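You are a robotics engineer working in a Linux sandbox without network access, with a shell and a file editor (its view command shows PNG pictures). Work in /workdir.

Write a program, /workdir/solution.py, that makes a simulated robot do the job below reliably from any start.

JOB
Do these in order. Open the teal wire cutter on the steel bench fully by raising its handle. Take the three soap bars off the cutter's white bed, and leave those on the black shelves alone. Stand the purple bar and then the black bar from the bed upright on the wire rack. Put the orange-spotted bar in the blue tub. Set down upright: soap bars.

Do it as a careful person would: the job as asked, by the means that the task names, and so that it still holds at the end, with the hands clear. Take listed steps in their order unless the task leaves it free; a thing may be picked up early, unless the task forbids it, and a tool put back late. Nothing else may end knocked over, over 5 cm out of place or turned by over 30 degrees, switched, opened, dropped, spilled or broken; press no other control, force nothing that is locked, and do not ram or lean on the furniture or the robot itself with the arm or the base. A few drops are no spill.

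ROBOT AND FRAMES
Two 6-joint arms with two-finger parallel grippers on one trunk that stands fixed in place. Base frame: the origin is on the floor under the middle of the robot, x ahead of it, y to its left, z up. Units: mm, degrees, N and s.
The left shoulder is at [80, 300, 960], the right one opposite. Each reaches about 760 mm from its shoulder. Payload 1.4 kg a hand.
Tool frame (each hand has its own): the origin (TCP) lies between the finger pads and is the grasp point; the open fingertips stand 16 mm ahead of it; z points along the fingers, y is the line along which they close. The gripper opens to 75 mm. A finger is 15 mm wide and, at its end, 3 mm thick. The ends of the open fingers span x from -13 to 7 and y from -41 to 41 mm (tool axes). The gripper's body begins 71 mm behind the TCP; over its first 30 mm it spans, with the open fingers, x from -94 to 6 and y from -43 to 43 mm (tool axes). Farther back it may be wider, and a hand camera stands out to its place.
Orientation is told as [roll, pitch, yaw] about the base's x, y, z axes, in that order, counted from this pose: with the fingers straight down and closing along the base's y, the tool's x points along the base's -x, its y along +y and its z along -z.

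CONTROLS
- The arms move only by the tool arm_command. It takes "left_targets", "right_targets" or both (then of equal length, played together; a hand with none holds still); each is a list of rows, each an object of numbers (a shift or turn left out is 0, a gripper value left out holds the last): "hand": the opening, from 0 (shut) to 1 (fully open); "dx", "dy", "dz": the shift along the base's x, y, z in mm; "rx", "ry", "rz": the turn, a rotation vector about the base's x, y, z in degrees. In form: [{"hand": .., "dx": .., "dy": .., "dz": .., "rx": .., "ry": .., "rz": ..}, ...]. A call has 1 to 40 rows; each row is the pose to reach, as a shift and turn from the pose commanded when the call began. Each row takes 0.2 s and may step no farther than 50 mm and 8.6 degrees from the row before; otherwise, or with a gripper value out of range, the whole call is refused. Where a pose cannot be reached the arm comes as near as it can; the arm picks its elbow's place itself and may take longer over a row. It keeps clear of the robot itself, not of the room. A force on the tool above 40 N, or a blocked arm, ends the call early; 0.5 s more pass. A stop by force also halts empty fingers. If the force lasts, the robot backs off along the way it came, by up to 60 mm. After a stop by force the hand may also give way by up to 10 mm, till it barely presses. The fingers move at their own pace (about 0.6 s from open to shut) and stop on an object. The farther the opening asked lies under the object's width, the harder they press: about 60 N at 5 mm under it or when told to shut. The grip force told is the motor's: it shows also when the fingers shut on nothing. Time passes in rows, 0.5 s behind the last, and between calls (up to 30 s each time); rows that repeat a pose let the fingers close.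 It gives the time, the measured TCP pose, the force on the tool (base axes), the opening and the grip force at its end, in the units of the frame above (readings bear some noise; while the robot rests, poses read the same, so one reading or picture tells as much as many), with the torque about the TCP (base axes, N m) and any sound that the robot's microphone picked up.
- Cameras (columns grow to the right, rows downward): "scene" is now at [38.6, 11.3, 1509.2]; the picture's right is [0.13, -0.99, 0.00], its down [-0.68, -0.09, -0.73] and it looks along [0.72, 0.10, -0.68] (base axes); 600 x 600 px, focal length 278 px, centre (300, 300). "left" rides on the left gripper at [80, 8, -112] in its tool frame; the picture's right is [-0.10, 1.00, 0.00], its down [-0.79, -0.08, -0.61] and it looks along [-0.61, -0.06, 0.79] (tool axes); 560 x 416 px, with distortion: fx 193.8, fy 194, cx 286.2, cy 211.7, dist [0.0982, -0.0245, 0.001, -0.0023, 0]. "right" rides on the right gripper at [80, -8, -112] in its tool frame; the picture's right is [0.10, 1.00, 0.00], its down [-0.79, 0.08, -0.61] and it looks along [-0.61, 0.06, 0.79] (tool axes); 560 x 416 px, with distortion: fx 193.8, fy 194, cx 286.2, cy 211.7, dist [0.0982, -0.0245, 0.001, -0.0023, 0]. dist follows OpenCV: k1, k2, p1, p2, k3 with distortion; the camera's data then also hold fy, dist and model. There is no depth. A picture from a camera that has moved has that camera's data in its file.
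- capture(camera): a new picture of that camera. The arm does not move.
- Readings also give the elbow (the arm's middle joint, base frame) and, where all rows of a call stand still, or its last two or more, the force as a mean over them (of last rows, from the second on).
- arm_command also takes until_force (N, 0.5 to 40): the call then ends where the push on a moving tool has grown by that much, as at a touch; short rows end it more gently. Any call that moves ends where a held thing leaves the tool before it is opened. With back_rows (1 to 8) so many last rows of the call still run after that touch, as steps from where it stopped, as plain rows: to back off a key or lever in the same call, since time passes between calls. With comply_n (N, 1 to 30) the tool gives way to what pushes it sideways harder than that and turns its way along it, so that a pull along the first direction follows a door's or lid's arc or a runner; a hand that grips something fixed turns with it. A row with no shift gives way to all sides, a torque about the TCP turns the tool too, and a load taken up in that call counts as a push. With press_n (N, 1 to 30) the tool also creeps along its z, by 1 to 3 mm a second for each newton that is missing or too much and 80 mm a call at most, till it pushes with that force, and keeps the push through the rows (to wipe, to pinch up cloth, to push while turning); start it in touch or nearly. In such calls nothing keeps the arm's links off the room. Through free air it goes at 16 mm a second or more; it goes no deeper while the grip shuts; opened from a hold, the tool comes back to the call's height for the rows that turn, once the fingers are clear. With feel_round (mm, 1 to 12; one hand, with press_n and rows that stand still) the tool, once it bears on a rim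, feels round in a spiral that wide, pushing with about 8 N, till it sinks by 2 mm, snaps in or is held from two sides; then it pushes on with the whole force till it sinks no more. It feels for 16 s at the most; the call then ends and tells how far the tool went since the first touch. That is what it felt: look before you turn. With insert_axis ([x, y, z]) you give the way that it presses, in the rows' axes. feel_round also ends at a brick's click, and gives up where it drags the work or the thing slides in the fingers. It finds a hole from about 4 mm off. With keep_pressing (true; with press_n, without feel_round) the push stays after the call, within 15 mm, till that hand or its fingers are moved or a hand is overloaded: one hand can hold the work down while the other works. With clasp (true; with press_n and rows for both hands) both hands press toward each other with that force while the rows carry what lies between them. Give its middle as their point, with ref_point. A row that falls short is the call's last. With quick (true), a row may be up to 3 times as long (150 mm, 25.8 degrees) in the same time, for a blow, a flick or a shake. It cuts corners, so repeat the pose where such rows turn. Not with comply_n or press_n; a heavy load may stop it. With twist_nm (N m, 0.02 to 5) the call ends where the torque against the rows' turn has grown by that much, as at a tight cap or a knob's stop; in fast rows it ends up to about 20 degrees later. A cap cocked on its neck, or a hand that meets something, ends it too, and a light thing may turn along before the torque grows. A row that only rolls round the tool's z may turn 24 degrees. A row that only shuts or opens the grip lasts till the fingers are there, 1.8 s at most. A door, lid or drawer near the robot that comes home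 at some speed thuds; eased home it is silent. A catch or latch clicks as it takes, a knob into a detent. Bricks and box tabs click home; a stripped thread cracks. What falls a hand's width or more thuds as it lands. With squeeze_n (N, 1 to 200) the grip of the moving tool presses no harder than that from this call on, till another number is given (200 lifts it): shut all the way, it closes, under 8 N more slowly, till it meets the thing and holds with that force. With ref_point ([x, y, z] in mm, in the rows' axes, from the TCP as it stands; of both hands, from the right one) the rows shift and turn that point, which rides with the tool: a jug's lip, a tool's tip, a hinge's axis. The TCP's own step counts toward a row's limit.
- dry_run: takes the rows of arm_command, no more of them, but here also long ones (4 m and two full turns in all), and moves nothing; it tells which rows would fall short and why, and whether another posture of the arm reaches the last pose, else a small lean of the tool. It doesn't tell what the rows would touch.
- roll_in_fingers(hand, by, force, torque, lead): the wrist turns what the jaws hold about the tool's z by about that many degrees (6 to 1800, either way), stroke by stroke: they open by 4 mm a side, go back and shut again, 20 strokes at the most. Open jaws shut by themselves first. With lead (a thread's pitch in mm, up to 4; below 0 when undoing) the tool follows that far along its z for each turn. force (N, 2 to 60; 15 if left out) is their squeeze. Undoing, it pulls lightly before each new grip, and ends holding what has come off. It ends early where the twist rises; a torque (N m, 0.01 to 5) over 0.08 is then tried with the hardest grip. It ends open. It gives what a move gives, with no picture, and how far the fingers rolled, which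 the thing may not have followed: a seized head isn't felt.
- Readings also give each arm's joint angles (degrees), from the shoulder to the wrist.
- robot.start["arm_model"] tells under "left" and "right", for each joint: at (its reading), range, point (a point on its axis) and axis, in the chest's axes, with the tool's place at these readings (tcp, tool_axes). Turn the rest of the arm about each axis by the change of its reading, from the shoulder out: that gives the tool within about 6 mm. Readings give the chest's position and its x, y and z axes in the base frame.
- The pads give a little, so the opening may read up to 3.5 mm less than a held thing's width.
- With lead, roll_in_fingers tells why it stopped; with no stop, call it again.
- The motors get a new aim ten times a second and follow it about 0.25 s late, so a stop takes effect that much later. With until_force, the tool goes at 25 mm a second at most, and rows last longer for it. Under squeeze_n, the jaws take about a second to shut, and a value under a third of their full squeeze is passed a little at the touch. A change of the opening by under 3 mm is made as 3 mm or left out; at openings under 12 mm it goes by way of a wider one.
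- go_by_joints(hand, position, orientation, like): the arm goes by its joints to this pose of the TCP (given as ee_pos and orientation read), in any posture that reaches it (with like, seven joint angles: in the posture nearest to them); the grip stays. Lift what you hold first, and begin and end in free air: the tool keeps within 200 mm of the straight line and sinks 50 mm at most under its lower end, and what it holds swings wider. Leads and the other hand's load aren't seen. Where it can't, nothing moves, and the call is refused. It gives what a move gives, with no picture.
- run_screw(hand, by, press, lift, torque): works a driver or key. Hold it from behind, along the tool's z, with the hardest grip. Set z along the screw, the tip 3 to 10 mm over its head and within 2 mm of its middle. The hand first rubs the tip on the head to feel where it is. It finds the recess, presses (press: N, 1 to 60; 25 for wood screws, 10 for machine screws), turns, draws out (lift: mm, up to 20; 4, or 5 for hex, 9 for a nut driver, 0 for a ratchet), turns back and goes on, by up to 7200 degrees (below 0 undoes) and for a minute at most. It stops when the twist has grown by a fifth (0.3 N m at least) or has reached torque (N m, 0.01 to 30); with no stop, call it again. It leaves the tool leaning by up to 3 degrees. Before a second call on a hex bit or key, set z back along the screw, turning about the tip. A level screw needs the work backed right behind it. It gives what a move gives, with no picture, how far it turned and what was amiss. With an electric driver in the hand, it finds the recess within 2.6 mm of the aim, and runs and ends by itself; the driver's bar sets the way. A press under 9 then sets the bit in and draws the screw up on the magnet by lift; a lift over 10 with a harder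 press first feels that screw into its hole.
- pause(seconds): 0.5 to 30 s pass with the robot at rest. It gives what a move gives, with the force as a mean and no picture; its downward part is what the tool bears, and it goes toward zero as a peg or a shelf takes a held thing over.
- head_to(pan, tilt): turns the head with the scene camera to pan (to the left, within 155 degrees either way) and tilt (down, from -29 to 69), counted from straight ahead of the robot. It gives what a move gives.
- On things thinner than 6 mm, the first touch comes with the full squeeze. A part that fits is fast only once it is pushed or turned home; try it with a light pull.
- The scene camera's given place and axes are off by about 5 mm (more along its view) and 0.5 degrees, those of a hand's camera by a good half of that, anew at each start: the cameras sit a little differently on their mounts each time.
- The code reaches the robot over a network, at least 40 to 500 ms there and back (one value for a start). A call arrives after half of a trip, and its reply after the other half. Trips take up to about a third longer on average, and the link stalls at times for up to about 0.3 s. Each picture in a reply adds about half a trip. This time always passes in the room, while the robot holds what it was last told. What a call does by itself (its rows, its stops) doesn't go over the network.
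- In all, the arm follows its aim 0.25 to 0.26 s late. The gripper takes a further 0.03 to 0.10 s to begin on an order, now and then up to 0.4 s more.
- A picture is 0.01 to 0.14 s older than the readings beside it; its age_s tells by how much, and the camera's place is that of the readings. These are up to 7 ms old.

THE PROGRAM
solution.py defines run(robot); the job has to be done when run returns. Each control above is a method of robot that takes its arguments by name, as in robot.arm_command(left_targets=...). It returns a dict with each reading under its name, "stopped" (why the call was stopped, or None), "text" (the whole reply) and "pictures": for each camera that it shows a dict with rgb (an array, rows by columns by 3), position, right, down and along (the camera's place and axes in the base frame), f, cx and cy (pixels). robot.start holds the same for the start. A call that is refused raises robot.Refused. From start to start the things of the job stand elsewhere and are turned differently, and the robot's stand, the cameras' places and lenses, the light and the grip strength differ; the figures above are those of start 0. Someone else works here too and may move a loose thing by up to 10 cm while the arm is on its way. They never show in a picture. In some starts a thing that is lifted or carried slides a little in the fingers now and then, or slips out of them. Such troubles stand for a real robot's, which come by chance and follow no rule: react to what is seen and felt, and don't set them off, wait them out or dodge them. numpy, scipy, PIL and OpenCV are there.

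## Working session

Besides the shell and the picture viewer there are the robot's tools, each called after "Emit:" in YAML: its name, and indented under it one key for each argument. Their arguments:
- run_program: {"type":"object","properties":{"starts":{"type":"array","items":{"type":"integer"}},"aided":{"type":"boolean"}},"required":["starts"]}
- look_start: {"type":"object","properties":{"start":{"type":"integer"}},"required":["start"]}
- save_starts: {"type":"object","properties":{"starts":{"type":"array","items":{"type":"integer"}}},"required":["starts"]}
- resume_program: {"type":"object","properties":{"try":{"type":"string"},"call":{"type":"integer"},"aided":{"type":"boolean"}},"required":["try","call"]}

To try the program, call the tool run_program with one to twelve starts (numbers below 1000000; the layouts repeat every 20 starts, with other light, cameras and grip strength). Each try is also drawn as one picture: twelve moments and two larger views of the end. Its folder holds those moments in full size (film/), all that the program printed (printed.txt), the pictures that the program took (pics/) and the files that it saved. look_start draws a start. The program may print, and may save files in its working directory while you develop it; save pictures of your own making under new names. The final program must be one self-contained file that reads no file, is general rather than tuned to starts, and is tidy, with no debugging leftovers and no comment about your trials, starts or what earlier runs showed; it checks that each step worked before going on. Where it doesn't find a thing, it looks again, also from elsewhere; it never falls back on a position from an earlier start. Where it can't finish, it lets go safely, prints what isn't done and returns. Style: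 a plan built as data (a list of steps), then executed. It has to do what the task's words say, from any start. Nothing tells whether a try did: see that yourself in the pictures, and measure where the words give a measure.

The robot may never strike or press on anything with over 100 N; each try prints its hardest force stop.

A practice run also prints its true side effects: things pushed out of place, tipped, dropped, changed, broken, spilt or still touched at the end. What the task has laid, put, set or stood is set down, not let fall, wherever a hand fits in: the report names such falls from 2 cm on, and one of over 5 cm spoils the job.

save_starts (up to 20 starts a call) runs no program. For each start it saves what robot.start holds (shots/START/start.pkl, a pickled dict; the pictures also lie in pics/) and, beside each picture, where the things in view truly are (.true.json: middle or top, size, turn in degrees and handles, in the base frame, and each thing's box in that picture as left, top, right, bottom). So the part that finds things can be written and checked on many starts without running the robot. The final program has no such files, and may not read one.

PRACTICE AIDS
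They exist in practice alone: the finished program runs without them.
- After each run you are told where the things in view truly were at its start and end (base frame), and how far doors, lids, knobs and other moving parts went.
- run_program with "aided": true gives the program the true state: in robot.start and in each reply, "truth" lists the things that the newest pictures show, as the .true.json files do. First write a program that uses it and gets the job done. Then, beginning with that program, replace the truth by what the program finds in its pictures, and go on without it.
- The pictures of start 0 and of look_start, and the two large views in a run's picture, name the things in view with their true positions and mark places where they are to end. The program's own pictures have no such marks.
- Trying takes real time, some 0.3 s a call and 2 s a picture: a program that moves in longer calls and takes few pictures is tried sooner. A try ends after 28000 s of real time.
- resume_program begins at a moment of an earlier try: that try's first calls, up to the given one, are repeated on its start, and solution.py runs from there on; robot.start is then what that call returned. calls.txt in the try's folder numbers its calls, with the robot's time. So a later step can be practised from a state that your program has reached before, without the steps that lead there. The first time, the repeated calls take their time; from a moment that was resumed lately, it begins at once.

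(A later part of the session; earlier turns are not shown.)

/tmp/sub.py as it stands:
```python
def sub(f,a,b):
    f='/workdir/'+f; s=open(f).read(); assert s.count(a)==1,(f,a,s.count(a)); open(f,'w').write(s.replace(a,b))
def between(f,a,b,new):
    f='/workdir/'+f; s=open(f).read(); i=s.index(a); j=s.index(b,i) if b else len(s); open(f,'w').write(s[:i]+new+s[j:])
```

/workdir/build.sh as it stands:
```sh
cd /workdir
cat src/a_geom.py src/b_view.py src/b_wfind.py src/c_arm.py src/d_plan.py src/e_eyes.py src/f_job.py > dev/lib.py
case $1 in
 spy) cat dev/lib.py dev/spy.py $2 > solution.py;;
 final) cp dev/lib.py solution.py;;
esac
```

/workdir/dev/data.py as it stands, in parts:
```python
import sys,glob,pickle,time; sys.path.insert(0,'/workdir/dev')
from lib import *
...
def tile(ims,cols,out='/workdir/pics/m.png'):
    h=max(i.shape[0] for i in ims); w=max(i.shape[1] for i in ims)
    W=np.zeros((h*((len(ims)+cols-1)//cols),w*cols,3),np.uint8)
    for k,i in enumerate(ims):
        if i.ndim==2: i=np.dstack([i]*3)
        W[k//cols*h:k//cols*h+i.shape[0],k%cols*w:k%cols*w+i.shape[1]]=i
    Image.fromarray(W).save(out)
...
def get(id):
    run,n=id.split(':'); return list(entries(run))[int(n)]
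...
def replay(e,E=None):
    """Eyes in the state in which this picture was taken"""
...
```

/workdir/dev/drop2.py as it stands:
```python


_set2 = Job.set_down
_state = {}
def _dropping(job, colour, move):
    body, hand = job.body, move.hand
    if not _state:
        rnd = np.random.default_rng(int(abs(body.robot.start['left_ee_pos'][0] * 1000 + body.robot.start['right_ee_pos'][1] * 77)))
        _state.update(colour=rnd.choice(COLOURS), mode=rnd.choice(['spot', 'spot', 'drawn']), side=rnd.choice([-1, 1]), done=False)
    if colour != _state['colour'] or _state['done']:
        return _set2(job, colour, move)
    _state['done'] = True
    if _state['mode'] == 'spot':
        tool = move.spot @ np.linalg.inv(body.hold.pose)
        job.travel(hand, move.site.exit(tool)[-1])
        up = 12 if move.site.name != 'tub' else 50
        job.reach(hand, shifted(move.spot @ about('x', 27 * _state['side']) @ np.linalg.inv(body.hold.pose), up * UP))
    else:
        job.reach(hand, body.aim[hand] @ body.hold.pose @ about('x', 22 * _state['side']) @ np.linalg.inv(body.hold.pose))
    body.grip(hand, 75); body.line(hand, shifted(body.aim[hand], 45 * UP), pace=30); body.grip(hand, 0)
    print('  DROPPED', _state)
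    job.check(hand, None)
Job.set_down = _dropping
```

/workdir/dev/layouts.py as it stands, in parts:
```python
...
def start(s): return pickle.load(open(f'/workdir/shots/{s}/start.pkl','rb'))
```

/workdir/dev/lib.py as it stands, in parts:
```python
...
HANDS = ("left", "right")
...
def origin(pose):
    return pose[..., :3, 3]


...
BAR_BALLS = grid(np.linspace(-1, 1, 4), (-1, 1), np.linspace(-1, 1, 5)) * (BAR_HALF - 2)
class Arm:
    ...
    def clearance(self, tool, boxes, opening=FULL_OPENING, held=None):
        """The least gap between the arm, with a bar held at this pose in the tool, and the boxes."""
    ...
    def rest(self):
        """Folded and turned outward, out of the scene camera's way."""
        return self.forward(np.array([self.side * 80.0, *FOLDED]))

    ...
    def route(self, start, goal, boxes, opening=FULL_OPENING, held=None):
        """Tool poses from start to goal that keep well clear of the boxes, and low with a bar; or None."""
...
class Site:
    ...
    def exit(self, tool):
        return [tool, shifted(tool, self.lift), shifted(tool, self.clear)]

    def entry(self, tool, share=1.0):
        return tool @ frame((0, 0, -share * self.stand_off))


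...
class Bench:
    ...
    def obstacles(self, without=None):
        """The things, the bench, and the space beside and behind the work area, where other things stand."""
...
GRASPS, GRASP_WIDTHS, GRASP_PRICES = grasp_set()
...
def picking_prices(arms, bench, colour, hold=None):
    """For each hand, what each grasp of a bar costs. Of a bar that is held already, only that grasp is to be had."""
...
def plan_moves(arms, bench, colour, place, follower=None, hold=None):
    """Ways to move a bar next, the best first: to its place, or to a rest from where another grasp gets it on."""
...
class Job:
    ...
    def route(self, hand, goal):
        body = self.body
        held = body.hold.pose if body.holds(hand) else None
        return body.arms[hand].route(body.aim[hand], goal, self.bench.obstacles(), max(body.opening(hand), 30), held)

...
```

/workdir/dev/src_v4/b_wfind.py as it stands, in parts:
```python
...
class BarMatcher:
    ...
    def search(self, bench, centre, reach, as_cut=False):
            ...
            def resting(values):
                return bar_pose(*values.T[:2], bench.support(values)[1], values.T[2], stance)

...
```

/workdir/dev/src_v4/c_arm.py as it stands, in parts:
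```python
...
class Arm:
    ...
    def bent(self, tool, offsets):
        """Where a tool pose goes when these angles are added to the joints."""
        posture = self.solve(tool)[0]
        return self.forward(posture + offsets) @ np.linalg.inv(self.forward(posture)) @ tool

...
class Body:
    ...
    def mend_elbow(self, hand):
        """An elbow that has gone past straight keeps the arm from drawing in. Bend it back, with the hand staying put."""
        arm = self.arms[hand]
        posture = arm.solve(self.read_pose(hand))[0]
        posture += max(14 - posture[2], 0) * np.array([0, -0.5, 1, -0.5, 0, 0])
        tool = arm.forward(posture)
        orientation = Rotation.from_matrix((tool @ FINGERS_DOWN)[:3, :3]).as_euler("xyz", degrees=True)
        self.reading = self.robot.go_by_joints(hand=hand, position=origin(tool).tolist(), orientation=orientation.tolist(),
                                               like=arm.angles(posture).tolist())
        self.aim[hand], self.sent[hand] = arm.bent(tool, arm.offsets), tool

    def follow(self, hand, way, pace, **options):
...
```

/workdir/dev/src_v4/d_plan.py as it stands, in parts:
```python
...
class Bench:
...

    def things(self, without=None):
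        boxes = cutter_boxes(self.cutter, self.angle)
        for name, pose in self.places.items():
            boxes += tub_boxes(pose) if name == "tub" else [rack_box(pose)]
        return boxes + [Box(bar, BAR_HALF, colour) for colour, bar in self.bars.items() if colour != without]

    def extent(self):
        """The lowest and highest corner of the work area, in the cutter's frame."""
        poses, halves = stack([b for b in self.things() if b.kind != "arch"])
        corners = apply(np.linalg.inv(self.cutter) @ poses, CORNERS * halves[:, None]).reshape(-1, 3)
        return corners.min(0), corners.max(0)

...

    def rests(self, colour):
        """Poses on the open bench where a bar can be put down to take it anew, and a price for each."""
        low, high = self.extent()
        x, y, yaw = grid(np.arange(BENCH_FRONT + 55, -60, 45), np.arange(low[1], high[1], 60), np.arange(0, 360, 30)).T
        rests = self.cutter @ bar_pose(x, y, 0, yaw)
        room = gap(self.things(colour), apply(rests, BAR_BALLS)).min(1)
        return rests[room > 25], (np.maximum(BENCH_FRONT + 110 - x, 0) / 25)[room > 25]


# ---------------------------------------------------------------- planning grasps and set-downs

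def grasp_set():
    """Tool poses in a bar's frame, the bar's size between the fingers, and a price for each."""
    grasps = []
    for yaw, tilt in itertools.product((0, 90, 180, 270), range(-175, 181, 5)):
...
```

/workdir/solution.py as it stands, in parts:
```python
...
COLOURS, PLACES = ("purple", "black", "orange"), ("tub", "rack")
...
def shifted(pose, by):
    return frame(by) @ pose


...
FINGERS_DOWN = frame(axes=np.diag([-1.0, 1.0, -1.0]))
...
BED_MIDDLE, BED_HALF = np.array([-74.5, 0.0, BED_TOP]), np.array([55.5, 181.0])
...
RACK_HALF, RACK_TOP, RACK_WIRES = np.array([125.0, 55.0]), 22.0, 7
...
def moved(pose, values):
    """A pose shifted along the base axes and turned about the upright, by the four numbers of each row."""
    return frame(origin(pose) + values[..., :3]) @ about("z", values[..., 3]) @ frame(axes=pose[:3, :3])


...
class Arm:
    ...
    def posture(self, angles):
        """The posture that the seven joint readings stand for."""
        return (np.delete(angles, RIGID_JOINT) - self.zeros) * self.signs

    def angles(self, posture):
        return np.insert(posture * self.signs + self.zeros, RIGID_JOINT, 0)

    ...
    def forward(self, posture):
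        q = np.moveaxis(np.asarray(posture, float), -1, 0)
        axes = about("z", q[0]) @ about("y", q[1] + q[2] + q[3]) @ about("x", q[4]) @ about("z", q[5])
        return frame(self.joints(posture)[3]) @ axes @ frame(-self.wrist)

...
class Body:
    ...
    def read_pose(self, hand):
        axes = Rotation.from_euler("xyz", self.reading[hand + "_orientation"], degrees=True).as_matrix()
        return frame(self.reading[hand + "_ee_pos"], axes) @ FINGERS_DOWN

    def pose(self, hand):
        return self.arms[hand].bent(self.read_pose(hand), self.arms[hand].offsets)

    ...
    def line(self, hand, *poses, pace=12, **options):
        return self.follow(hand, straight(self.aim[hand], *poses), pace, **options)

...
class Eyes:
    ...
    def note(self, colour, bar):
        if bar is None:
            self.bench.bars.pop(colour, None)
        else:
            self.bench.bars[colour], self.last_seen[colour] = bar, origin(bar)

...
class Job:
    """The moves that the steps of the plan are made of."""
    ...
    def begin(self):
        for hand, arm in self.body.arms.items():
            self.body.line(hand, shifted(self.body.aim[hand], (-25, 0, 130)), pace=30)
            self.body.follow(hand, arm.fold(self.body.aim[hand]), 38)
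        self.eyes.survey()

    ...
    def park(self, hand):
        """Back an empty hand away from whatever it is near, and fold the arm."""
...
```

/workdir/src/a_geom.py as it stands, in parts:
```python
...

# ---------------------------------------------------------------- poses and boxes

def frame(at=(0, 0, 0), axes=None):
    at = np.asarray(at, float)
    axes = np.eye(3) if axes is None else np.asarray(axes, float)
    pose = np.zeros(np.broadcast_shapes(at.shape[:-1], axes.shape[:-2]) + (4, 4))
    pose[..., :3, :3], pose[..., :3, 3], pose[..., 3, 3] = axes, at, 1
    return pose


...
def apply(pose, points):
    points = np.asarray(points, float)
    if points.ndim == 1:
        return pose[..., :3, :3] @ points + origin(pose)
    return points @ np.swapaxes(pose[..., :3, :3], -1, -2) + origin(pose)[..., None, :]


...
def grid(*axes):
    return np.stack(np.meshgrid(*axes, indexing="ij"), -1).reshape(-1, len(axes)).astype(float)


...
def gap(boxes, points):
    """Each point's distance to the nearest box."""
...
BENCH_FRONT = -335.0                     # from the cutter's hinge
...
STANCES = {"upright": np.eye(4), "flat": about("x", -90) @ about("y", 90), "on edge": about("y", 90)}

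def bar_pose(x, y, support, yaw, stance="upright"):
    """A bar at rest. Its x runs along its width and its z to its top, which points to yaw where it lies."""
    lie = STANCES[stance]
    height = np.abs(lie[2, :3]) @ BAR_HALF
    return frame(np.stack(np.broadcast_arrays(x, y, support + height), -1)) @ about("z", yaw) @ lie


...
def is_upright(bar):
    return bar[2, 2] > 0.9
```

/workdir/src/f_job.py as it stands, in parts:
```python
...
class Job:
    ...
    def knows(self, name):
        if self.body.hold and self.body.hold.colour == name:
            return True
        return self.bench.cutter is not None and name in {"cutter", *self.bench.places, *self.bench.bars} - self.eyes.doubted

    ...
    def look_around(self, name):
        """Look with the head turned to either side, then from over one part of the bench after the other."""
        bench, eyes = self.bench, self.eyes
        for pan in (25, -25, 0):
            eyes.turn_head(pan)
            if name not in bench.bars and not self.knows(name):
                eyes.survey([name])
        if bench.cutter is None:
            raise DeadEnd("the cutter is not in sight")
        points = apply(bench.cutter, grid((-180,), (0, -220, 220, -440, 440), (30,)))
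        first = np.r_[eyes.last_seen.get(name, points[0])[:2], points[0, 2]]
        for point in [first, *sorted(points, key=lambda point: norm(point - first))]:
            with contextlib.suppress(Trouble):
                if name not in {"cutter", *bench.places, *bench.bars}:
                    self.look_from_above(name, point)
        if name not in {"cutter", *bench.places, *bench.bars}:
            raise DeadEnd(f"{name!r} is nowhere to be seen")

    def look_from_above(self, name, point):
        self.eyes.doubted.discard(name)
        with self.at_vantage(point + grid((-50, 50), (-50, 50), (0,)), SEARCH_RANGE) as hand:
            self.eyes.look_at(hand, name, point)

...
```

```bash
cd /workdir && cat dev/w22.py && cat > /tmp/e2.py <<'EOF'
import sys; sys.path.insert(0,'/workdir/dev')
from sub import *
between('src/d_plan.py','    def rests(self, colour):','\n\n# ------','''    def rests(self, colour):
        """Poses on the open bench where a bar can be put down to take it anew, and a price for each.

        It is stood upright there. One that has toppled may also be laid down as it lies, but turned.
        """
        low, high = self.extent()
        x, y, yaw = grid(np.arange(BENCH_FRONT + 55, -60, 45), np.arange(low[1], high[1], 60), np.arange(0, 360, 30)).T
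        bar = self.bars.get(colour, STANCES["upright"])
        lies = [STANCES["upright"]] + ([] if is_upright(bar) else [frame(axes=bar[:3, :3])])
        rests = self.cutter @ np.concatenate([bar_pose(x, y, 0, yaw, lie) for lie in lies])
        prices = np.tile(np.maximum(BENCH_FRONT + 110 - x, 0) / 25, len(lies))
        free = gap(self.things(colour), apply(rests, BAR_BALLS)).min(1) > 25
        return rests[free], prices[free]
''')
sub('src/a_geom.py','''def bar_pose(x, y, support, yaw, stance="upright"):
    """A bar at rest. Its x runs along its width and its z to its top, which points to yaw where it lies."""
    lie = STANCES[stance]
''','''def bar_pose(x, y, support, yaw, lie=STANCES["upright"]):
    """A bar at rest. Its x runs along its width and its z to its top, which points to yaw where it lies."""
''')
sub('src/b_wfind.py','''values.T[2], stance)''','''values.T[2], STANCES[stance])''')
EOF
python3 /tmp/e2.py && sh build.sh lib && cd dev && OMP_NUM_THREADS=1 python3 w22.py
```

```text
from data import *
import lib
e=get('019_start62:15'); ey=replay(e); b=ey.bench; arms=ey.body.arms
print(arms['left'].limits, arms['left'].posture(e['reading']['left_joint angles']), arms['left'].solve(read_pose(e,'left'))[0])
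print(b.bars['purple'], b.site(b.bars['purple']).name)
here=picking_prices(arms,b,'purple')
for h in HANDS:
    ok=np.isfinite(here[h]); T=b.bars['purple']@GRASPS[ok]; print(h,ok.sum(),[(GRASP_WIDTHS[ok][i],T[i,:3,2].round(1).tolist(),here[h][ok][i].round()) for i in range(ok.sum())][:8])
bar=b.bars['purple']; boxes=b.obstacles('purple'); site=b.site(bar)
for g in range(len(GRASPS)):
    t=bar@GRASPS[g]
    if GRASP_WIDTHS[g]>50 and t[2,2]<-.5: print(t[:3,2],origin(t),[(round(arms[h].margin(t)),round(arms[h].margin(site.entry(t))),round(float(arms[h].clearance(t,boxes,75)),1)) for h in HANDS])
t=time.time(); M=plan_moves(arms,b,'purple','rack','black'); print(time.time()-t,[(round(m.price),m.hand,m.site.name) for m in M])
(array([-173. ,  -88. ,  -11.7,  -74.2,  -88. , -118. ]), array([148. , 118. , 161.3, 101.8,  88. , 118. ])) [ 79.9 -15.6  92.7  79.5   0.1  -0.6] [ 79.8 -15.6  92.6  79.4   0.1  -0.6]
[[   1.    -0.     0.2  536.6]
 [  -0.2    0.     1.  -124.6]
 [  -0.    -1.     0.   905. ]
 [   0.     0.     0.     1. ]] bench
left 0 []
right 4 [(np.float64(63.0), [0.1, 0.6, -0.8], np.float64(12.0)), (np.float64(63.0), [0.2, 0.8, -0.6], np.float64(10.0)), (np.float64(63.0), [0.1, 0.5, -0.9], np.float64(18.0)), (np.float64(63.0), [0.1, 0.3, -0.9], np.float64(18.0))]
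[-0.2 -0.8 -0.6] [ 538.2 -116.8  914. ] [(-23, -30, -9.6), (-127, -181, -9.6)]
[-0.1 -0.6 -0.8] [ 538.2 -116.8  914. ] [(-38, -48, -9.3), (-112, -163, -9.3)]
[-0.1 -0.5 -0.9] [ 538.2 -116.8  914. ] [(-54, -67, -8.5), (-95, -142, -8.5)]
[-0.1 -0.3 -0.9] [ 538.2 -116.8  914. ] [(-71, -89, -7.4), (-76, -119, -7.4)]
[-0.  -0.2 -1. ] [ 538.2 -116.8  914. ] [(-89, -113, -2.2), (-57, -95, -2.2)]
[-0. -0. -1.] [ 536.6 -124.6  914. ] [(-112, -141, 3.9), (-32, -65, 3.9)]
[ 0.   0.2 -1. ] [ 535.  -132.4  914. ] [(-136, -171, 6.8), (-8, -36, 6.8)]
[ 0.1  0.3 -0.9] [ 535.  -132.4  914. ] [(-158, -198, 7.9), (9, -13, 7.9)]
[ 0.1  0.5 -0.9] [ 535.  -132.4  914. ] [(-179, -224, 9.3), (21, 3, 9.3)]
[ 0.1  0.6 -0.8] [ 535.  -132.4  914. ] [(-201, -250, 11.0), (31, 14, 11.0)]
[ 0.2  0.8 -0.6] [ 535.  -132.4  914. ] [(-222, -274, 13.0), (24, 22, 13.0)]
[ 0.2  0.8 -0.6] [ 535.  -132.4  914. ] [(-248, -298, -15.0), (7, 19, -15.0)]
[ 0.1  0.6 -0.8] [ 535.  -132.4  914. ] [(-233, -279, -2.6), (8, 16, -2.6)]
[ 0.1  0.5 -0.9] [ 535.  -132.4  914. ] [(-216, -258, 3.3), (7, 13, 3.3)]
[ 0.1  0.3 -0.9] [ 535.  -132.4  914. ] [(-197, -235, 5.8), (6, 4, 5.8)]
[ 0.   0.2 -1. ] [ 535.  -132.4  914. ] [(-178, -211, 5.7), (4, -12, 5.7)]
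[-0. -0. -1.] [ 536.6 -124.6  914. ] [(-154, -181, 6.0), (-2, -25, 6.0)]
[-0.  -0.2 -1. ] [ 538.2 -116.8  914. ] [(-130, -152, 6.8), (-19, -55, 6.8)]
[-0.1 -0.3 -0.9] [ 538.2 -116.8  914. ] [(-110, -127, 7.9), (-36, -82, 7.9)]
[-0.1 -0.5 -0.9] [ 538.2 -116.8  914. ] [(-90, -103, 5.7), (-58, -108, 5.7)]
[-0.1 -0.6 -0.8] [ 538.2 -116.8  914. ] [(-70, -79, 1.9), (-80, -133, 1.9)]
[-0.2 -0.8 -0.6] [ 538.2 -116.8  914. ] [(-50, -56, -1.9), (-100, -156, -1.9)]
4.412289619445801 [(60, 'right', 'bench'), (61, 'right', 'bench'), (62, 'right', 'bench'), (63, 'right', 'bench'), (73, 'right', 'bench'), (73, 'right', 'bench')]
```

```bash
cd /workdir && sh build.sh spy dev/drop2.py && python3 -m py_compile solution.py
```

```text
(no output)
```

Emit:
run_program:
  starts: [62,68]
  aided: true

```text
start 62: the program ran to its end; ended at 203 s after 65 calls; force stops 0; side effects: lavender tipped; lavender was dropped, not set down; lavender soap bar was let fall 12 cm into its place; picture: runs/022_start62/film.png
truly, at the start (base frame, mm): soap cutter handle middle [734.0, -50.0, 1054.0], turned to 50.0 degrees (shut 0.0, open 74.0); lavender soap bar middle [655.0, -206.0, 965.0], turned 88.0 degrees; charcoal soap bar middle [655.0, -94.0, 965.0], turned 92.0 degrees; orange-spotted soap bar middle [655.0, 50.0, 965.0], turned 90.0 degrees; scrap tub middle [550.0, 260.0, 930.0], turned 90.0 degrees; wire drying rack middle [566.0, -427.0, 901.0], turned -78.0 degrees; wire soap cutter middle [624.0, -50.0, 922.0], turned 90.0 degrees
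truly, at the end (base frame, mm): soap cutter handle middle [809.0, -50.0, 1039.0], turned to 86.0 degrees (shut 0.0, open 74.0); lavender soap bar middle [533.0, -137.0, 904.0], turned -76.0 degrees; wire drying rack top [566.0, -427.0, 912.0], turned -78.0 degrees; charcoal soap bar middle [655.0, -95.0, 965.0], turned 92.0 degrees; orange-spotted soap bar middle [655.0, 50.0, 965.0], turned 90.0 degrees; scrap tub middle [550.0, 260.0, 930.0], turned 90.0 degrees
truly, parts that move: soap cutter handle turns from 0 (shut) to 74 (open) degrees: 50 at the start, 50 to 86 on the way, 86 at the end; alcohol spray bottle trigger turns from 0 (shut) to 20 (open) degrees: -0 at the start, -0 to -0 on the way, -0 at the end; second wire peg turns from 0 (shut) to 360 (open) degrees: -0 at the start, -0 to -0 on the way, -0 at the end; first wire peg turns from 0 (shut) to 360 (open) degrees: 0 at the start, 0 to 0 on the way, 0 at the end; third wire peg turns from 0 (shut) to 360 (open) degrees: -0 at the start, -0 to -0 on the way, -0 at the end; fourth wire peg turns from 0 (shut) to 360 (open) degrees: -0 at the start, -0 to -0 on the way, -0 at the end; fifth wire peg turns from 0 (shut) to 360 (open) degrees: 0 at the start, 0 to 0 on the way, 0 at the end; seventh wire peg turns from 0 (shut) to 360 (open) degrees: -0 at the start, -0 to -0 on the way, -0 at the end
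  survey 0 black [8. 0.] 2
  survey 3 angle 74.8 true 74.5
the right hand takes the purple bar to the rack
  DROPPED {'colour': np.str_('purple'), 'mode': np.str_('drawn'), 'side': np.int64(1), 'done': True}
stand the purple bar on the rack: the purple bar slipped from the fingers
  MOVED lavender soap bar [652.0, -206.0, 1014.0] [533.0, -137.0, 904.0] -76.0 90 survey 11
  survey 11 purple [1. 2. 0.] tilt 90 believed z [-0.3  1.   0. ]
  look 12 purple purple [-4.  8.  0.] tilt 90 believed z [-0.3  1.   0. ]
  survey 14 purple [ 1.  4. -1.] tilt 90 believed z [-0.3  1.   0. ]
stand the purple bar on the rack: no way to move the purple bar
  survey 15 purple [ 2.  2. -1.] tilt 90 believed z [-0.3  1.   0. ]
stand the purple bar on the rack: no way to move the purple bar
  survey 16 purple [ 3.  2. -1.] tilt 90 believed z [-0.3  1.   0. ]
stand the purple bar on the rack: no way to move the purple bar
  survey 17 purple [ 2.  2. -1.] tilt 90 believed z [-0.3  1.   0. ]
not done: stand the purple bar on the rack
not done: stand the black bar on the rack
not done: stand the orange-spotted bar in the tub

start 68: the program ran to its end; ended at 253 s after 121 calls; force stops 0; side effects: none; picture: runs/022_start68/film.png
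truly, at the start (base frame, mm): soap cutter handle middle [684.0, 200.0, 1054.0], turned to 50.0 degrees (shut 0.0, open 74.0); lavender soap bar middle [605.0, 44.0, 965.0], turned 88.0 degrees; wire drying rack top [546.0, -221.0, 912.0], turned 155.0 degrees; charcoal soap bar middle [605.0, 156.0, 965.0], turned 92.0 degrees; orange-spotted soap bar middle [605.0, 300.0, 965.0], turned 90.0 degrees; scrap tub middle [500.0, 510.0, 930.0], turned 90.0 degrees; soap crumb middle [382.0, 444.0, 891.0], turned 170.0 degrees; wire drying rack middle [546.0, -221.0, 901.0], turned 155.0 degrees; sponge middle [600.0, -380.0, 906.0]; alcohol spray bottle middle [480.0, -540.0, 1002.0], turned -90.0 degrees; wire soap cutter middle [574.0, 200.0, 922.0], turned 90.0 degrees; alcohol spray bottle trigger middle [480.0, -509.0, 1070.0], turned to -0.0 degrees (shut 0.0, open 20.0)
truly, at the end (base frame, mm): soap cutter handle middle [759.0, 200.0, 1039.0], turned to 86.0 degrees (shut 0.0, open 74.0); lavender soap bar middle [562.0, -233.0, 953.0], turned 155.0 degrees; charcoal soap bar middle [481.0, -184.0, 953.0], turned 5.0 degrees; orange-spotted soap bar middle [497.0, 515.0, 936.0], turned 148.0 degrees; scrap tub middle [500.0, 510.0, 930.0], turned 90.0 degrees; alcohol spray bottle middle [480.0, -540.0, 1002.0], turned -90.0 degrees; alcohol spray bottle trigger middle [480.0, -509.0, 1070.0], turned to -0.0 degrees (shut 0.0, open 20.0); soap crumb middle [476.0, 531.0, 896.0], turned -73.0 degrees; soap crumb middle [530.0, 513.0, 896.0], turned -33.0 degrees
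truly, parts that move: soap cutter handle turns from 0 (shut) to 74 (open) degrees: 50 at the start, 50 to 86 on the way, 86 at the end; alcohol spray bottle trigger turns from 0 (shut) to 20 (open) degrees: -0 at the start, -0 to -0 on the way, -0 at the end; seventh wire peg turns from 0 (shut) to 360 (open) degrees: -0 at the start, -0 to -0 on the way, -0 at the end; eighth wire peg turns from 0 (shut) to 360 (open) degrees: -0 at the start, -0 to -0 on the way, -0 at the end; sixth wire peg turns from 0 (shut) to 360 (open) degrees: 0 at the start, 0 to 0 on the way, 0 at the end; ninth wire peg turns from 0 (shut) to 360 (open) degrees: 0 at the start, 0 to 0 on the way, 0 at the end; fifth wire peg turns from 0 (shut) to 360 (open) degrees: 0 at the start, 0 to 0 on the way, 0 at the end; fourth wire peg turns from 0 (shut) to 360 (open) degrees: -0 at the start, -0 to -0 on the way, -0 at the end
  ahead 4 purple [-8.  1.] 4
  ahead 5 purple [-8.  1.] 4
the right hand takes the purple bar to the rack
  hold 10 purple change 0.60 n 94 dz 2 tilt 1
  down 36 lag -2,-2,-2,-2,-2,4,10 foot 22 tilt 3 off [-5. -6.] price 5 tilt 0
the left hand takes the black bar to the rack
  DROPPED {'colour': np.str_('black'), 'mode': np.str_('spot'), 'side': np.int64(-1), 'done': True}
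the left hand takes the black bar to the rack
  hold 21 black change 2.93 n 88 dz -52 tilt 3
  down 18 lag -3,1,4,10 foot 22 tilt 4 off [ 4. -0.] price 3 tilt 0
the left hand takes the orange bar to the tub
  down 36 lag -3,-2,0,1,-2,4,10 foot 4 tilt 1 off [-4. -5.] price 14 tilt 0
```

```bash
cd /workdir/dev && cat > w23.py <<'EOF'
from data import *
import lib
for id in ('022_start62:14','022_start62:15','022_start62:16'):
    e=get(id); ey=replay(e); b=ey.bench; arms=ey.body.arms; body=ey.body
    here=picking_prices(arms,b,'purple')
    for h in HANDS:
        ok=np.isfinite(here[h]); T=b.bars['purple']@GRASPS[ok]; print(h,ok.sum(),[(GRASP_WIDTHS[ok][i],T[i,:3,2].round(1).tolist(),here[h][ok][i].round()) for i in range(ok.sum())][:8])
    t=time.time(); M=plan_moves(arms,b,'purple','rack','black'); print(time.time()-t,[(round(m.price),m.hand,m.site.name) for m in M])
    for move in M:
        grasp = GRASPS[move.grasp]; over_spot = move.site.exit(move.spot @ grasp)[-1]
        site, tool = b.site(b.bars['purple']), b.bars['purple'] @ grasp
        arm=arms[move.hand]
        w=arm.route(site.exit(tool)[-1], over_spot, b.obstacles('purple'), 30, np.linalg.inv(grasp))
        w0=arm.route(body.aim[move.hand], site.entry(tool), b.obstacles(), 75)
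        print(w is not None, w0 is not None, origin(move.spot), move.spot[:3,2], arm.clearance(site.exit(tool)[-1], b.obstacles('purple'),30,np.linalg.inv(grasp)), arm.clearance(over_spot, b.obstacles('purple'),30,np.linalg.inv(grasp)))
EOF
OMP_NUM_THREADS=1 python3 w23.py
```

```text
left 1 [(np.float64(63.0), [0.2, -0.7, -0.6], np.float64(14.0))]
right 0 []
4.556017637252808 [(43, 'left', 'bench'), (44, 'left', 'bench'), (46, 'left', 'bench'), (47, 'left', 'bench'), (47, 'left', 'bench'), (47, 'left', 'bench')]
True True [510.4  47.2 931. ] [0. 0. 1.] 38.708251953125 40.0
True True [465.4  47.2 931. ] [0. 0. 1.] 38.708251953125 40.0
True True [555.4  47.2 931. ] [0. 0. 1.] 38.708251953125 24.857702255249023
True True [510.4  47.2 904. ] [-1.  -0.3  0. ] 38.708251953125 35.039833068847656
True True [510.4 -12.8 904. ] [-1.   0.2  0. ] 38.708251953125 40.0
True True [510.4 -12.8 904. ] [-1.  -0.3  0. ] 38.708251953125 40.0
left 0 []
right 0 []
4.564926385879517 []
left 0 []
right 0 []
4.431600093841553 []
```

```bash
cd /workdir && cat > dev/elbow.py <<'EOF'

def run(robot):
    job = Job(robot); job.begin(); body = job.body
    for hand in HANDS:
        arm = body.arms[hand]
        p = np.array([arm.side * 20., 45, -9, 60, 0, 0]); tool = arm.forward(p)
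        o = Rotation.from_matrix((tool @ FINGERS_DOWN)[:3, :3]).as_euler("xyz", degrees=True)
        body.reading = robot.go_by_joints(hand=hand, position=origin(tool).tolist(), orientation=o.tolist(), like=arm.angles(p).tolist())
        print(hand, origin(tool).round(), arm.posture(body.reading[hand + '_joint angles']).round(1))
        body.aim[hand] = body.pose(hand); body.sent[hand] = body.read_pose(hand)
        cut = body.line(hand, shifted(body.aim[hand], (-2, 0, 0)))
        print(cut, origin(body.pose(hand)).round(), arm.posture(body.reading[hand + '_joint angles']).round(1))
        job.park(hand)
        print(origin(body.pose(hand)).round(), arm.posture(body.reading[hand + '_joint angles']).round(1))
EOF
sh build.sh spy dev/elbow.py && python3 -m py_compile solution.py
```

```text
(no output)
```

Emit:
run_program:
  starts: [68]
  aided: true

```text
start 68: the program ran to its end; ended at 32 s after 11 calls; force stops 0; side effects: none; picture: runs/023_start68/film.png
truly, at the start (base frame, mm): soap cutter handle middle [684.0, 200.0, 1054.0], turned to 50.0 degrees (shut 0.0, open 74.0); lavender soap bar middle [605.0, 44.0, 965.0], turned 88.0 degrees; wire drying rack top [546.0, -221.0, 912.0], turned 155.0 degrees; charcoal soap bar middle [605.0, 156.0, 965.0], turned 92.0 degrees; orange-spotted soap bar middle [605.0, 300.0, 965.0], turned 90.0 degrees; scrap tub middle [500.0, 510.0, 930.0], turned 90.0 degrees; soap crumb middle [382.0, 444.0, 891.0], turned 170.0 degrees; wire drying rack middle [546.0, -221.0, 901.0], turned 155.0 degrees; sponge middle [600.0, -380.0, 906.0]; alcohol spray bottle middle [480.0, -540.0, 1002.0], turned -90.0 degrees; wire soap cutter middle [574.0, 200.0, 922.0], turned 90.0 degrees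; alcohol spray bottle trigger middle [480.0, -509.0, 1070.0], turned to -0.0 degrees (shut 0.0, open 20.0)
truly, at the end (base frame, mm): soap cutter handle middle [684.0, 200.0, 1054.0], turned to 50.0 degrees (shut 0.0, open 74.0); lavender soap bar middle [605.0, 44.0, 965.0], turned 88.0 degrees; wire drying rack top [546.0, -221.0, 912.0], turned 155.0 degrees; charcoal soap bar middle [605.0, 156.0, 965.0], turned 92.0 degrees; orange-spotted soap bar middle [605.0, 300.0, 965.0], turned 90.0 degrees; scrap tub middle [500.0, 510.0, 930.0], turned 90.0 degrees; soap crumb middle [382.0, 444.0, 891.0], turned 170.0 degrees; alcohol spray bottle middle [480.0, -540.0, 1002.0], turned -90.0 degrees; alcohol spray bottle trigger middle [480.0, -509.0, 1070.0], turned to -0.0 degrees (shut 0.0, open 20.0)
truly, parts that move: soap cutter handle turns from 0 (shut) to 74 (open) degrees: 50 at the start, 50 to 50 on the way, 50 at the end; alcohol spray bottle trigger turns from 0 (shut) to 20 (open) degrees: -0 at the start, -0 to -0 on the way, -0 at the end
left [ 614.  502. 1282.] [20.1 35.4  9.7 50.4 -0.  -0.1]
None [ 613.  502. 1283.] [20.1 35.3 10.5 50.1  0.1 -0.1]
[ 109.  545. 1028.] [ 78.8 -15.1  93.3  79.3  -0.1  -1. ]
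right [ 614. -502. 1282.] [-20.   35.2   9.1  49.9   0.    0.2]
None [ 612. -502. 1279.] [-20.1  34.3  12.7  49.5   0.1   0.4]
[ 106. -547. 1019.] [-79.  -13.5  93.8  78.8   0.7   0.7]
```

```bash
cd /workdir && cat > /tmp/e3.py <<'EOF'
import sys; sys.path.insert(0,'/workdir/dev')
from sub import *
sub('src/d_plan.py','''    def things(self, without=None):''','''    def has(self, name):
        return self.cutter is not None and name in ("cutter", *self.places, *self.bars)

    def things(self, without=None):''')
sub('src/f_job.py','''        return self.bench.cutter is not None and name in {"cutter", *self.bench.places, *self.bench.bars} - self.eyes.doubted''',
'''        return self.bench.has(name) and name not in self.eyes.doubted''')
sub('src/f_job.py','''            if name not in bench.bars and not self.knows(name):''','''            if not bench.has(name):''')
sub('src/f_job.py','''                if name not in {"cutter", *bench.places, *bench.bars}:
                    self.look_from_above(name, point)
        if name not in {"cutter", *bench.places, *bench.bars}:
''','''                if not bench.has(name):
                    self.look_from_above(name, point)
        if not bench.has(name):
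''')
sub('src/c_arm.py','''        self.reading = self.robot.go_by_joints(hand=hand, position=origin(tool).tolist(), orientation=orientation.tolist(),
                                               like=arm.angles(posture).tolist())
        self.aim[hand], self.sent[hand] = arm.bent(tool, arm.offsets), tool
''','''        with contextlib.suppress(self.robot.Refused):
            self.reading = self.robot.go_by_joints(hand=hand, position=origin(tool).tolist(),
                                                   orientation=orientation.tolist(), like=arm.angles(posture).tolist())
            self.aim[hand], self.sent[hand] = arm.bent(tool, arm.offsets), tool
''')
EOF
python3 /tmp/e3.py; cat > dev/shift.py <<'EOF'

_choose = Job.choose_move
_state = {}
def _shifting(job, colour, place, follower):
    body, bench = job.body, job.bench
    if not _state:
        rnd = np.random.default_rng(int(abs(body.robot.start['left_ee_pos'][0] * 1000 + body.robot.start['right_ee_pos'][1] * 77)))
        _state.update(rnd=rnd, todo=[(rnd.choice(COLOURS), 'bar'), (rnd.choice(['purple', 'black']), 'rack'), ('orange', 'tub')])
    rnd = _state['rnd']
    for c, what in _state['todo']:
        if c == colour and body.hold is None:
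            _state['todo'].remove((c, what))
            for _ in range(200):
                d = rnd.uniform(30, 100); a = rnd.uniform(0, 6.28); v = np.array([d * np.cos(a), d * np.sin(a), 0]); t = rnd.uniform(-20, 20)
                if what == 'bar':
                    new = moved(bench.bars[c], np.r_[v, t])
                    ok = bench.site(new).name == 'bed' and gap([b for b in bench.things(c) if b.kind not in ('teal',) and not (b.kind == 'white' and b.half[0] > 20)], apply(new, BAR_BALLS)).min() > 4
                    ok = ok and np.abs(apply(np.linalg.inv(bench.cutter), apply(new, BAR_BALLS))[:, :2] - BED_MIDDLE[:2]).max(0)[1] < 175
                else:
                    new = moved(bench.places[what], np.r_[v, t]); half = RACK_HALF if what == 'rack' else (75, 75)
                    P = apply(new, grid(np.linspace(-1, 1, 9) * half[0], np.linspace(-1, 1, 7) * half[1], (15,)))
                    ok = gap([b for b in bench.things() if b.kind not in (('rack',) + COLOURS if what == 'rack' else ('tub', 'floor'))], P).min() > 10 and apply(np.linalg.inv(bench.cutter), P)[:, 0].min() > BENCH_FRONT
                if ok: break
            else: continue
            print('  SHIFT', c, what, v.round(), round(t))
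            if what == 'bar': job.eyes.note(c, new)
            else:
                for k, b in list(bench.bars.items()):
                    if bench.site(b).name == what: job.eyes.note(k, new @ np.linalg.inv(bench.places[what]) @ b)
                bench.places[what] = new
            break
    return _choose(job, colour, place, follower)
Job.choose_move = _shifting
EOF
sh build.sh spy dev/shift.py && python3 -m py_compile solution.py
```

```text
(no output)
```

Emit:
run_program:
  starts: [22,24,37,47]
  aided: true

```text
start 22: the program ran to its end; ended at 361 s after 149 calls; force stops 0; side effects: none; picture: runs/024_start22/film.png
truly, at the start (base frame, mm): soap cutter handle middle [734.0, -50.0, 1054.0], turned to 50.0 degrees (shut 0.0, open 74.0); lavender soap bar middle [655.0, -206.0, 965.0], turned 88.0 degrees; charcoal soap bar middle [655.0, -94.0, 965.0], turned 92.0 degrees; orange-spotted soap bar middle [655.0, 50.0, 965.0], turned 90.0 degrees; scrap tub middle [550.0, 260.0, 930.0], turned 90.0 degrees; wire drying rack middle [566.0, -427.0, 901.0], turned -78.0 degrees; wire soap cutter middle [624.0, -50.0, 922.0], turned 90.0 degrees
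truly, at the end (base frame, mm): soap cutter handle middle [809.0, -50.0, 1039.0], turned to 86.0 degrees (shut 0.0, open 74.0); lavender soap bar middle [552.0, -369.0, 953.0], turned 103.0 degrees; wire drying rack top [566.0, -427.0, 912.0], turned -78.0 degrees; charcoal soap bar middle [569.0, -468.0, 953.0], turned 103.0 degrees; orange-spotted soap bar middle [532.0, 260.0, 937.0], turned 132.0 degrees; scrap tub middle [542.0, 263.0, 930.0], turned 87.0 degrees
truly, parts that move: soap cutter handle turns from 0 (shut) to 74 (open) degrees: 50 at the start, 50 to 86 on the way, 86 at the end; second wire peg turns from 0 (shut) to 360 (open) degrees: -0 at the start, -0 to -0 on the way, -0 at the end; first wire peg turns from 0 (shut) to 360 (open) degrees: 0 at the start, 0 to 0 on the way, 0 at the end; third wire peg turns from 0 (shut) to 360 (open) degrees: -0 at the start, -0 to -0 on the way, -0 at the end; fourth wire peg turns from 0 (shut) to 360 (open) degrees: -0 at the start, -0 to -0 on the way, -0 at the end; fifth wire peg turns from 0 (shut) to 360 (open) degrees: 0 at the start, 0 to 0 on the way, 0 at the end; seventh wire peg turns from 0 (shut) to 360 (open) degrees: -0 at the start, -0 to -0 on the way, -0 at the end; eighth wire peg turns from 0 (shut) to 360 (open) degrees: -0 at the start, -0 to -0 on the way, -0 at the end
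  survey 0 black [ 7. -0.] 1
  survey 3 angle 73.9 true 73.5
  SHIFT purple rack [ 73. -34.   0.] 4
the right hand takes the purple bar to the rack
stand the purple bar on the rack: the rack is not where it was seen
the right hand takes the purple bar to the rack
  down 30 lag -0,0,0,-0,3,9 foot 21 tilt 1 off [-0. -2.] price 0 tilt 0
  SHIFT black bar [18. 57.  0.] 5
  ahead 18 black NONE
stand the black bar on the rack: the hand's camera does not show the black bar
  look 20 black None
the right hand takes the black bar to the rack
  down 36 lag 1,2,2,2,1,3,9 foot 22 tilt 1 off [-5. -5.] price 1 tilt 0
  SHIFT orange tub [35. 16.  0.] -14
the left hand takes the orange bar to the tub
stand the orange-spotted bar in the tub: the tub is not where it was seen
the left hand takes the orange bar to the tub
  ahead 42 orange NONE
  down 36 lag -2,-3,-3,-1,-3,1,7 foot 7 tilt 2 off [-23.  -9.] price 20 tilt 3
  look 44 orange orange [ 2. -8.] -2

start 24: the program ran to its end; ended at 357 s after 155 calls; force stops 0; side effects: none; picture: runs/024_start24/film.png
truly, at the start (base frame, mm): soap cutter handle middle [734.0, 50.0, 1054.0], turned to 50.0 degrees (shut 0.0, open 74.0); lavender soap bar middle [655.0, -106.0, 965.0], turned 88.0 degrees; wire drying rack top [522.0, -299.0, 912.0], turned -90.0 degrees; charcoal soap bar middle [655.0, 6.0, 965.0], turned 92.0 degrees; orange-spotted soap bar middle [655.0, 150.0, 965.0], turned 90.0 degrees; scrap tub middle [550.0, 360.0, 930.0], turned 90.0 degrees; wire drying rack middle [522.0, -299.0, 901.0], turned -90.0 degrees; sponge middle [650.0, -530.0, 906.0]; wire soap cutter middle [624.0, 50.0, 922.0], turned 90.0 degrees
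truly, at the end (base frame, mm): soap cutter handle middle [809.0, 50.0, 1039.0], turned to 86.0 degrees (shut 0.0, open 74.0); lavender soap bar middle [520.0, -259.0, 953.0], turned 89.0 degrees; wire drying rack top [520.0, -299.0, 912.0], turned -91.0 degrees; charcoal soap bar middle [516.0, -353.0, 953.0], turned 90.0 degrees; orange-spotted soap bar middle [548.0, 378.0, 936.0], turned 152.0 degrees; scrap tub middle [550.0, 360.0, 930.0], turned 90.0 degrees
truly, parts that move: soap cutter handle turns from 0 (shut) to 74 (open) degrees: 50 at the start, 50 to 86 on the way, 86 at the end; soap box flap turns from 0 (shut) to 135 (open) degrees: 135 at the start, 135 to 135 on the way, 135 at the end; ninth wire peg turns from 0 (shut) to 360 (open) degrees: 0 at the start, 0 to 0 on the way, 0 at the end; tenth wire peg turns from 0 (shut) to 360 (open) degrees: -0 at the start, -0 to -0 on the way, 0 at the end; eighth wire peg turns from 0 (shut) to 360 (open) degrees: -0 at the start, -0 to -0 on the way, -0 at the end; eleventh wire peg turns from 0 (shut) to 360 (open) degrees: -0 at the start, -0 to -0 on the way, -0 at the end; seventh wire peg turns from 0 (shut) to 360 (open) degrees: -0 at the start, -0 to -0 on the way, -0 at the end; sixth wire peg turns from 0 (shut) to 360 (open) degrees: 0 at the start, 0 to 0 on the way, 0 at the end
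  survey 3 angle 76.1 true 75.7
the right hand takes the purple bar to the rack
  down 30 lag -1,-1,-1,-2,3,9 foot 21 tilt 2 off [-1. -2.] price 0 tilt 0
  SHIFT black bar [ 38. -29.   0.] 7
  ahead 17 black NONE
stand the black bar on the rack: the hand's camera does not show the black bar
  look 19 black None
  SHIFT black rack [ 44. -30.   0.] 2
the right hand takes the black bar to the rack
stand the black bar on the rack: the rack is not where it was seen
  look 27 purple purple [-7. -8.] 0
the right hand takes the black bar to the rack
  ahead 32 black [10. -3.] 0
  down 30 lag -2,-2,-2,-1,4,11 foot 21 tilt 2 off [-6.  4.] price 0 tilt 0
  SHIFT orange tub [-30.  76.   0.] 20
the left hand takes the orange bar to the tub
stand the orange-spotted bar in the tub: the tub is not where it was seen
the left hand takes the orange bar to the tub
  down 30 lag 1,1,-0,-1,3,8 foot 4 tilt 2 off [-4.  9.] price 13 tilt 0

start 37: the program ran to its end; ended at 291 s after 137 calls; force stops 0; side effects: none; picture: runs/024_start37/film.png
truly, at the start (base frame, mm): soap cutter handle middle [734.0, 50.0, 1054.0], turned to 50.0 degrees (shut 0.0, open 74.0); lavender soap bar middle [655.0, -106.0, 965.0], turned 88.0 degrees; charcoal soap bar middle [655.0, 6.0, 965.0], turned 92.0 degrees; orange-spotted soap bar middle [655.0, 150.0, 965.0], turned 90.0 degrees; scrap tub middle [550.0, 360.0, 930.0], turned 90.0 degrees; wire drying rack middle [494.0, -355.0, 901.0], turned 95.0 degrees; eleventh wire peg middle [628.0, 198.0, 1104.0], turned to -0.0 degrees (shut 0.0, open 360.0); sponge middle [650.0, -530.0, 906.0]; wire soap cutter middle [624.0, 50.0, 922.0], turned 90.0 degrees
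truly, at the end (base frame, mm): soap cutter handle middle [809.0, 50.0, 1039.0], turned to 86.0 degrees (shut 0.0, open 74.0); lavender soap bar middle [494.0, -318.0, 953.0], turned 95.0 degrees; charcoal soap bar middle [507.0, -418.0, 953.0], turned 95.0 degrees; orange-spotted soap bar middle [538.0, 363.0, 936.0], turned 152.0 degrees; scrap tub middle [550.0, 360.0, 930.0], turned 90.0 degrees; alcohol spray bottle trigger middle [530.0, -659.0, 1070.0], turned to -0.0 degrees (shut 0.0, open 20.0)
truly, parts that move: soap cutter handle turns from 0 (shut) to 74 (open) degrees: 50 at the start, 50 to 86 on the way, 86 at the end; eleventh wire peg turns from 0 (shut) to 360 (open) degrees: -0 at the start, -0 to -0 on the way, -0 at the end; alcohol spray bottle trigger turns from 0 (shut) to 20 (open) degrees: -0 at the start, -0 to -0 on the way, -0 at the end; tenth wire peg turns from 0 (shut) to 360 (open) degrees: -0 at the start, -0 to -0 on the way, 0 at the end; ninth wire peg turns from 0 (shut) to 360 (open) degrees: 0 at the start, 0 to 0 on the way, 0 at the end; eighth wire peg turns from 0 (shut) to 360 (open) degrees: -0 at the start, -0 to -0 on the way, -0 at the end; seventh wire peg turns from 0 (shut) to 360 (open) degrees: -0 at the start, -0 to -0 on the way, -0 at the end; fourth wire peg turns from 0 (shut) to 360 (open) degrees: -0 at the start, -0 to -0 on the way, -0 at the end
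  survey 3 angle 76.1 true 75.9
the right hand takes the purple bar to the rack
  down 30 lag -4,-4,-3,-3,-0,6 foot 22 tilt 1 off [ 4. -5.] price 0 tilt 0
  SHIFT black bar [ 17. -26.   0.] -10
  ahead 16 black [ 7. -2.] -8
the right hand takes the black bar to the rack
  ahead 24 black NONE
  down 30 lag 1,-0,1,-0,2,9 foot 22 tilt 2 off [ 9. -6.] price 1 tilt 0
  look 26 black None
  SHIFT orange tub [35. 57.  0.] 0
the left hand takes the orange bar to the tub
stand the orange-spotted bar in the tub: the tub is not where it was seen
the left hand takes the orange bar to the tub
  hold 37 orange change 0.53 n 84 dz -1 tilt 1
  down 36 lag 2,-2,1,-1,1,6,11 foot 4 tilt 1 off [-15.  -4.] price 14 tilt 0

start 47: the program ran to its end; ended at 487 s after 209 calls; force stops 0; side effects: none; picture: runs/024_start47/film.png
truly, at the start (base frame, mm): soap cutter handle middle [784.0, 200.0, 1054.0], turned to 50.0 degrees (shut 0.0, open 74.0); lavender soap bar middle [705.0, 44.0, 965.0], turned 88.0 degrees; wire drying rack top [711.0, -159.0, 912.0], turned 11.0 degrees; charcoal soap bar middle [705.0, 156.0, 965.0], turned 92.0 degrees; orange-spotted soap bar middle [705.0, 300.0, 965.0], turned 90.0 degrees; scrap tub middle [600.0, 510.0, 930.0], turned 90.0 degrees; soap crumb middle [482.0, 444.0, 891.0], turned 170.0 degrees; sponge middle [700.0, -380.0, 906.0]; alcohol spray bottle middle [580.0, -540.0, 1002.0], turned -90.0 degrees; wire soap cutter middle [674.0, 200.0, 922.0], turned 90.0 degrees; wire drying rack middle [711.0, -159.0, 901.0], turned 11.0 degrees
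truly, at the end (base frame, mm): soap cutter handle middle [859.0, 200.0, 1039.0], turned to 86.0 degrees (shut 0.0, open 74.0); lavender soap bar middle [689.0, -162.0, 953.0], turned 9.0 degrees; charcoal soap bar middle [636.0, -173.0, 953.0], turned 12.0 degrees; orange-spotted soap bar middle [603.0, 523.0, 936.0], turned 150.0 degrees; scrap tub middle [600.0, 510.0, 930.0], turned 90.0 degrees
truly, parts that move: soap cutter handle turns from 0 (shut) to 74 (open) degrees: 50 at the start, 50 to 86 on the way, 86 at the end; eleventh wire peg turns from 0 (shut) to 360 (open) degrees: -0 at the start, -0 to -0 on the way, -0 at the end; seventh wire peg turns from 0 (shut) to 360 (open) degrees: -0 at the start, -0 to -0 on the way, -0 at the end; sixth wire peg turns from 0 (shut) to 360 (open) degrees: 0 at the start, 0 to 0 on the way, 0 at the end; eighth wire peg turns from 0 (shut) to 360 (open) degrees: -0 at the start, -0 to -0 on the way, -0 at the end; fifth wire peg turns from 0 (shut) to 360 (open) degrees: 0 at the start, 0 to 0 on the way, 0 at the end; ninth wire peg turns from 0 (shut) to 360 (open) degrees: 0 at the start, 0 to 0 on the way, 0 at the end; fourth wire peg turns from 0 (shut) to 360 (open) degrees: -0 at the start, -0 to -0 on the way, -0 at the end
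  survey 0 black [11.  2.] -4
  survey 3 angle 66.6 true 66.5
  SHIFT purple rack [-12.  60.   0.] -7
the left hand takes the purple bar to the rack
stand the purple bar on the rack: the rack is not where it was seen
the left hand takes the purple bar to the bench
  down 36 lag 1,1,1,1,1,5,11 foot 0 tilt 2 off [2. 2.] price 32 tilt 0
  ahead 17 purple [ 2. 10.] 0
the right hand takes the purple bar to the rack
  down 30 lag 2,2,-2,-3,2,8 foot 22 tilt 3 off [-2. -1.] price 15 tilt 0
  ahead 27 black [ 7. -2.] -1
the left hand takes the black bar to the bench
  down 30 lag -2,-1,-3,-2,4,10 foot 0 tilt 2 off [-3.  5.] price 32 tilt 0
  ahead 34 black NONE
stand the black bar on the rack: the hand's camera does not show the black bar
  look 36 black None
the right hand takes the black bar to the rack
  down 30 lag -1,-0,-3,-3,1,7 foot 22 tilt 1 off [ 1. -2.] price 15 tilt 0
  SHIFT orange bar [28. 48.  0.] 1
  ahead 49 orange NONE
stand the orange-spotted bar in the tub: the hand's camera does not show the orange bar
  look 51 orange None
  SHIFT orange tub [-9. 75.  0.] 13
the left hand takes the orange bar to the tub
stand the orange-spotted bar in the tub: the tub is not where it was seen
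the left hand takes the orange bar to the tub
  down 30 lag -6,-4,-4,-1,1,7 foot 4 tilt 1 off [5. 4.] price 13 tilt 0
```

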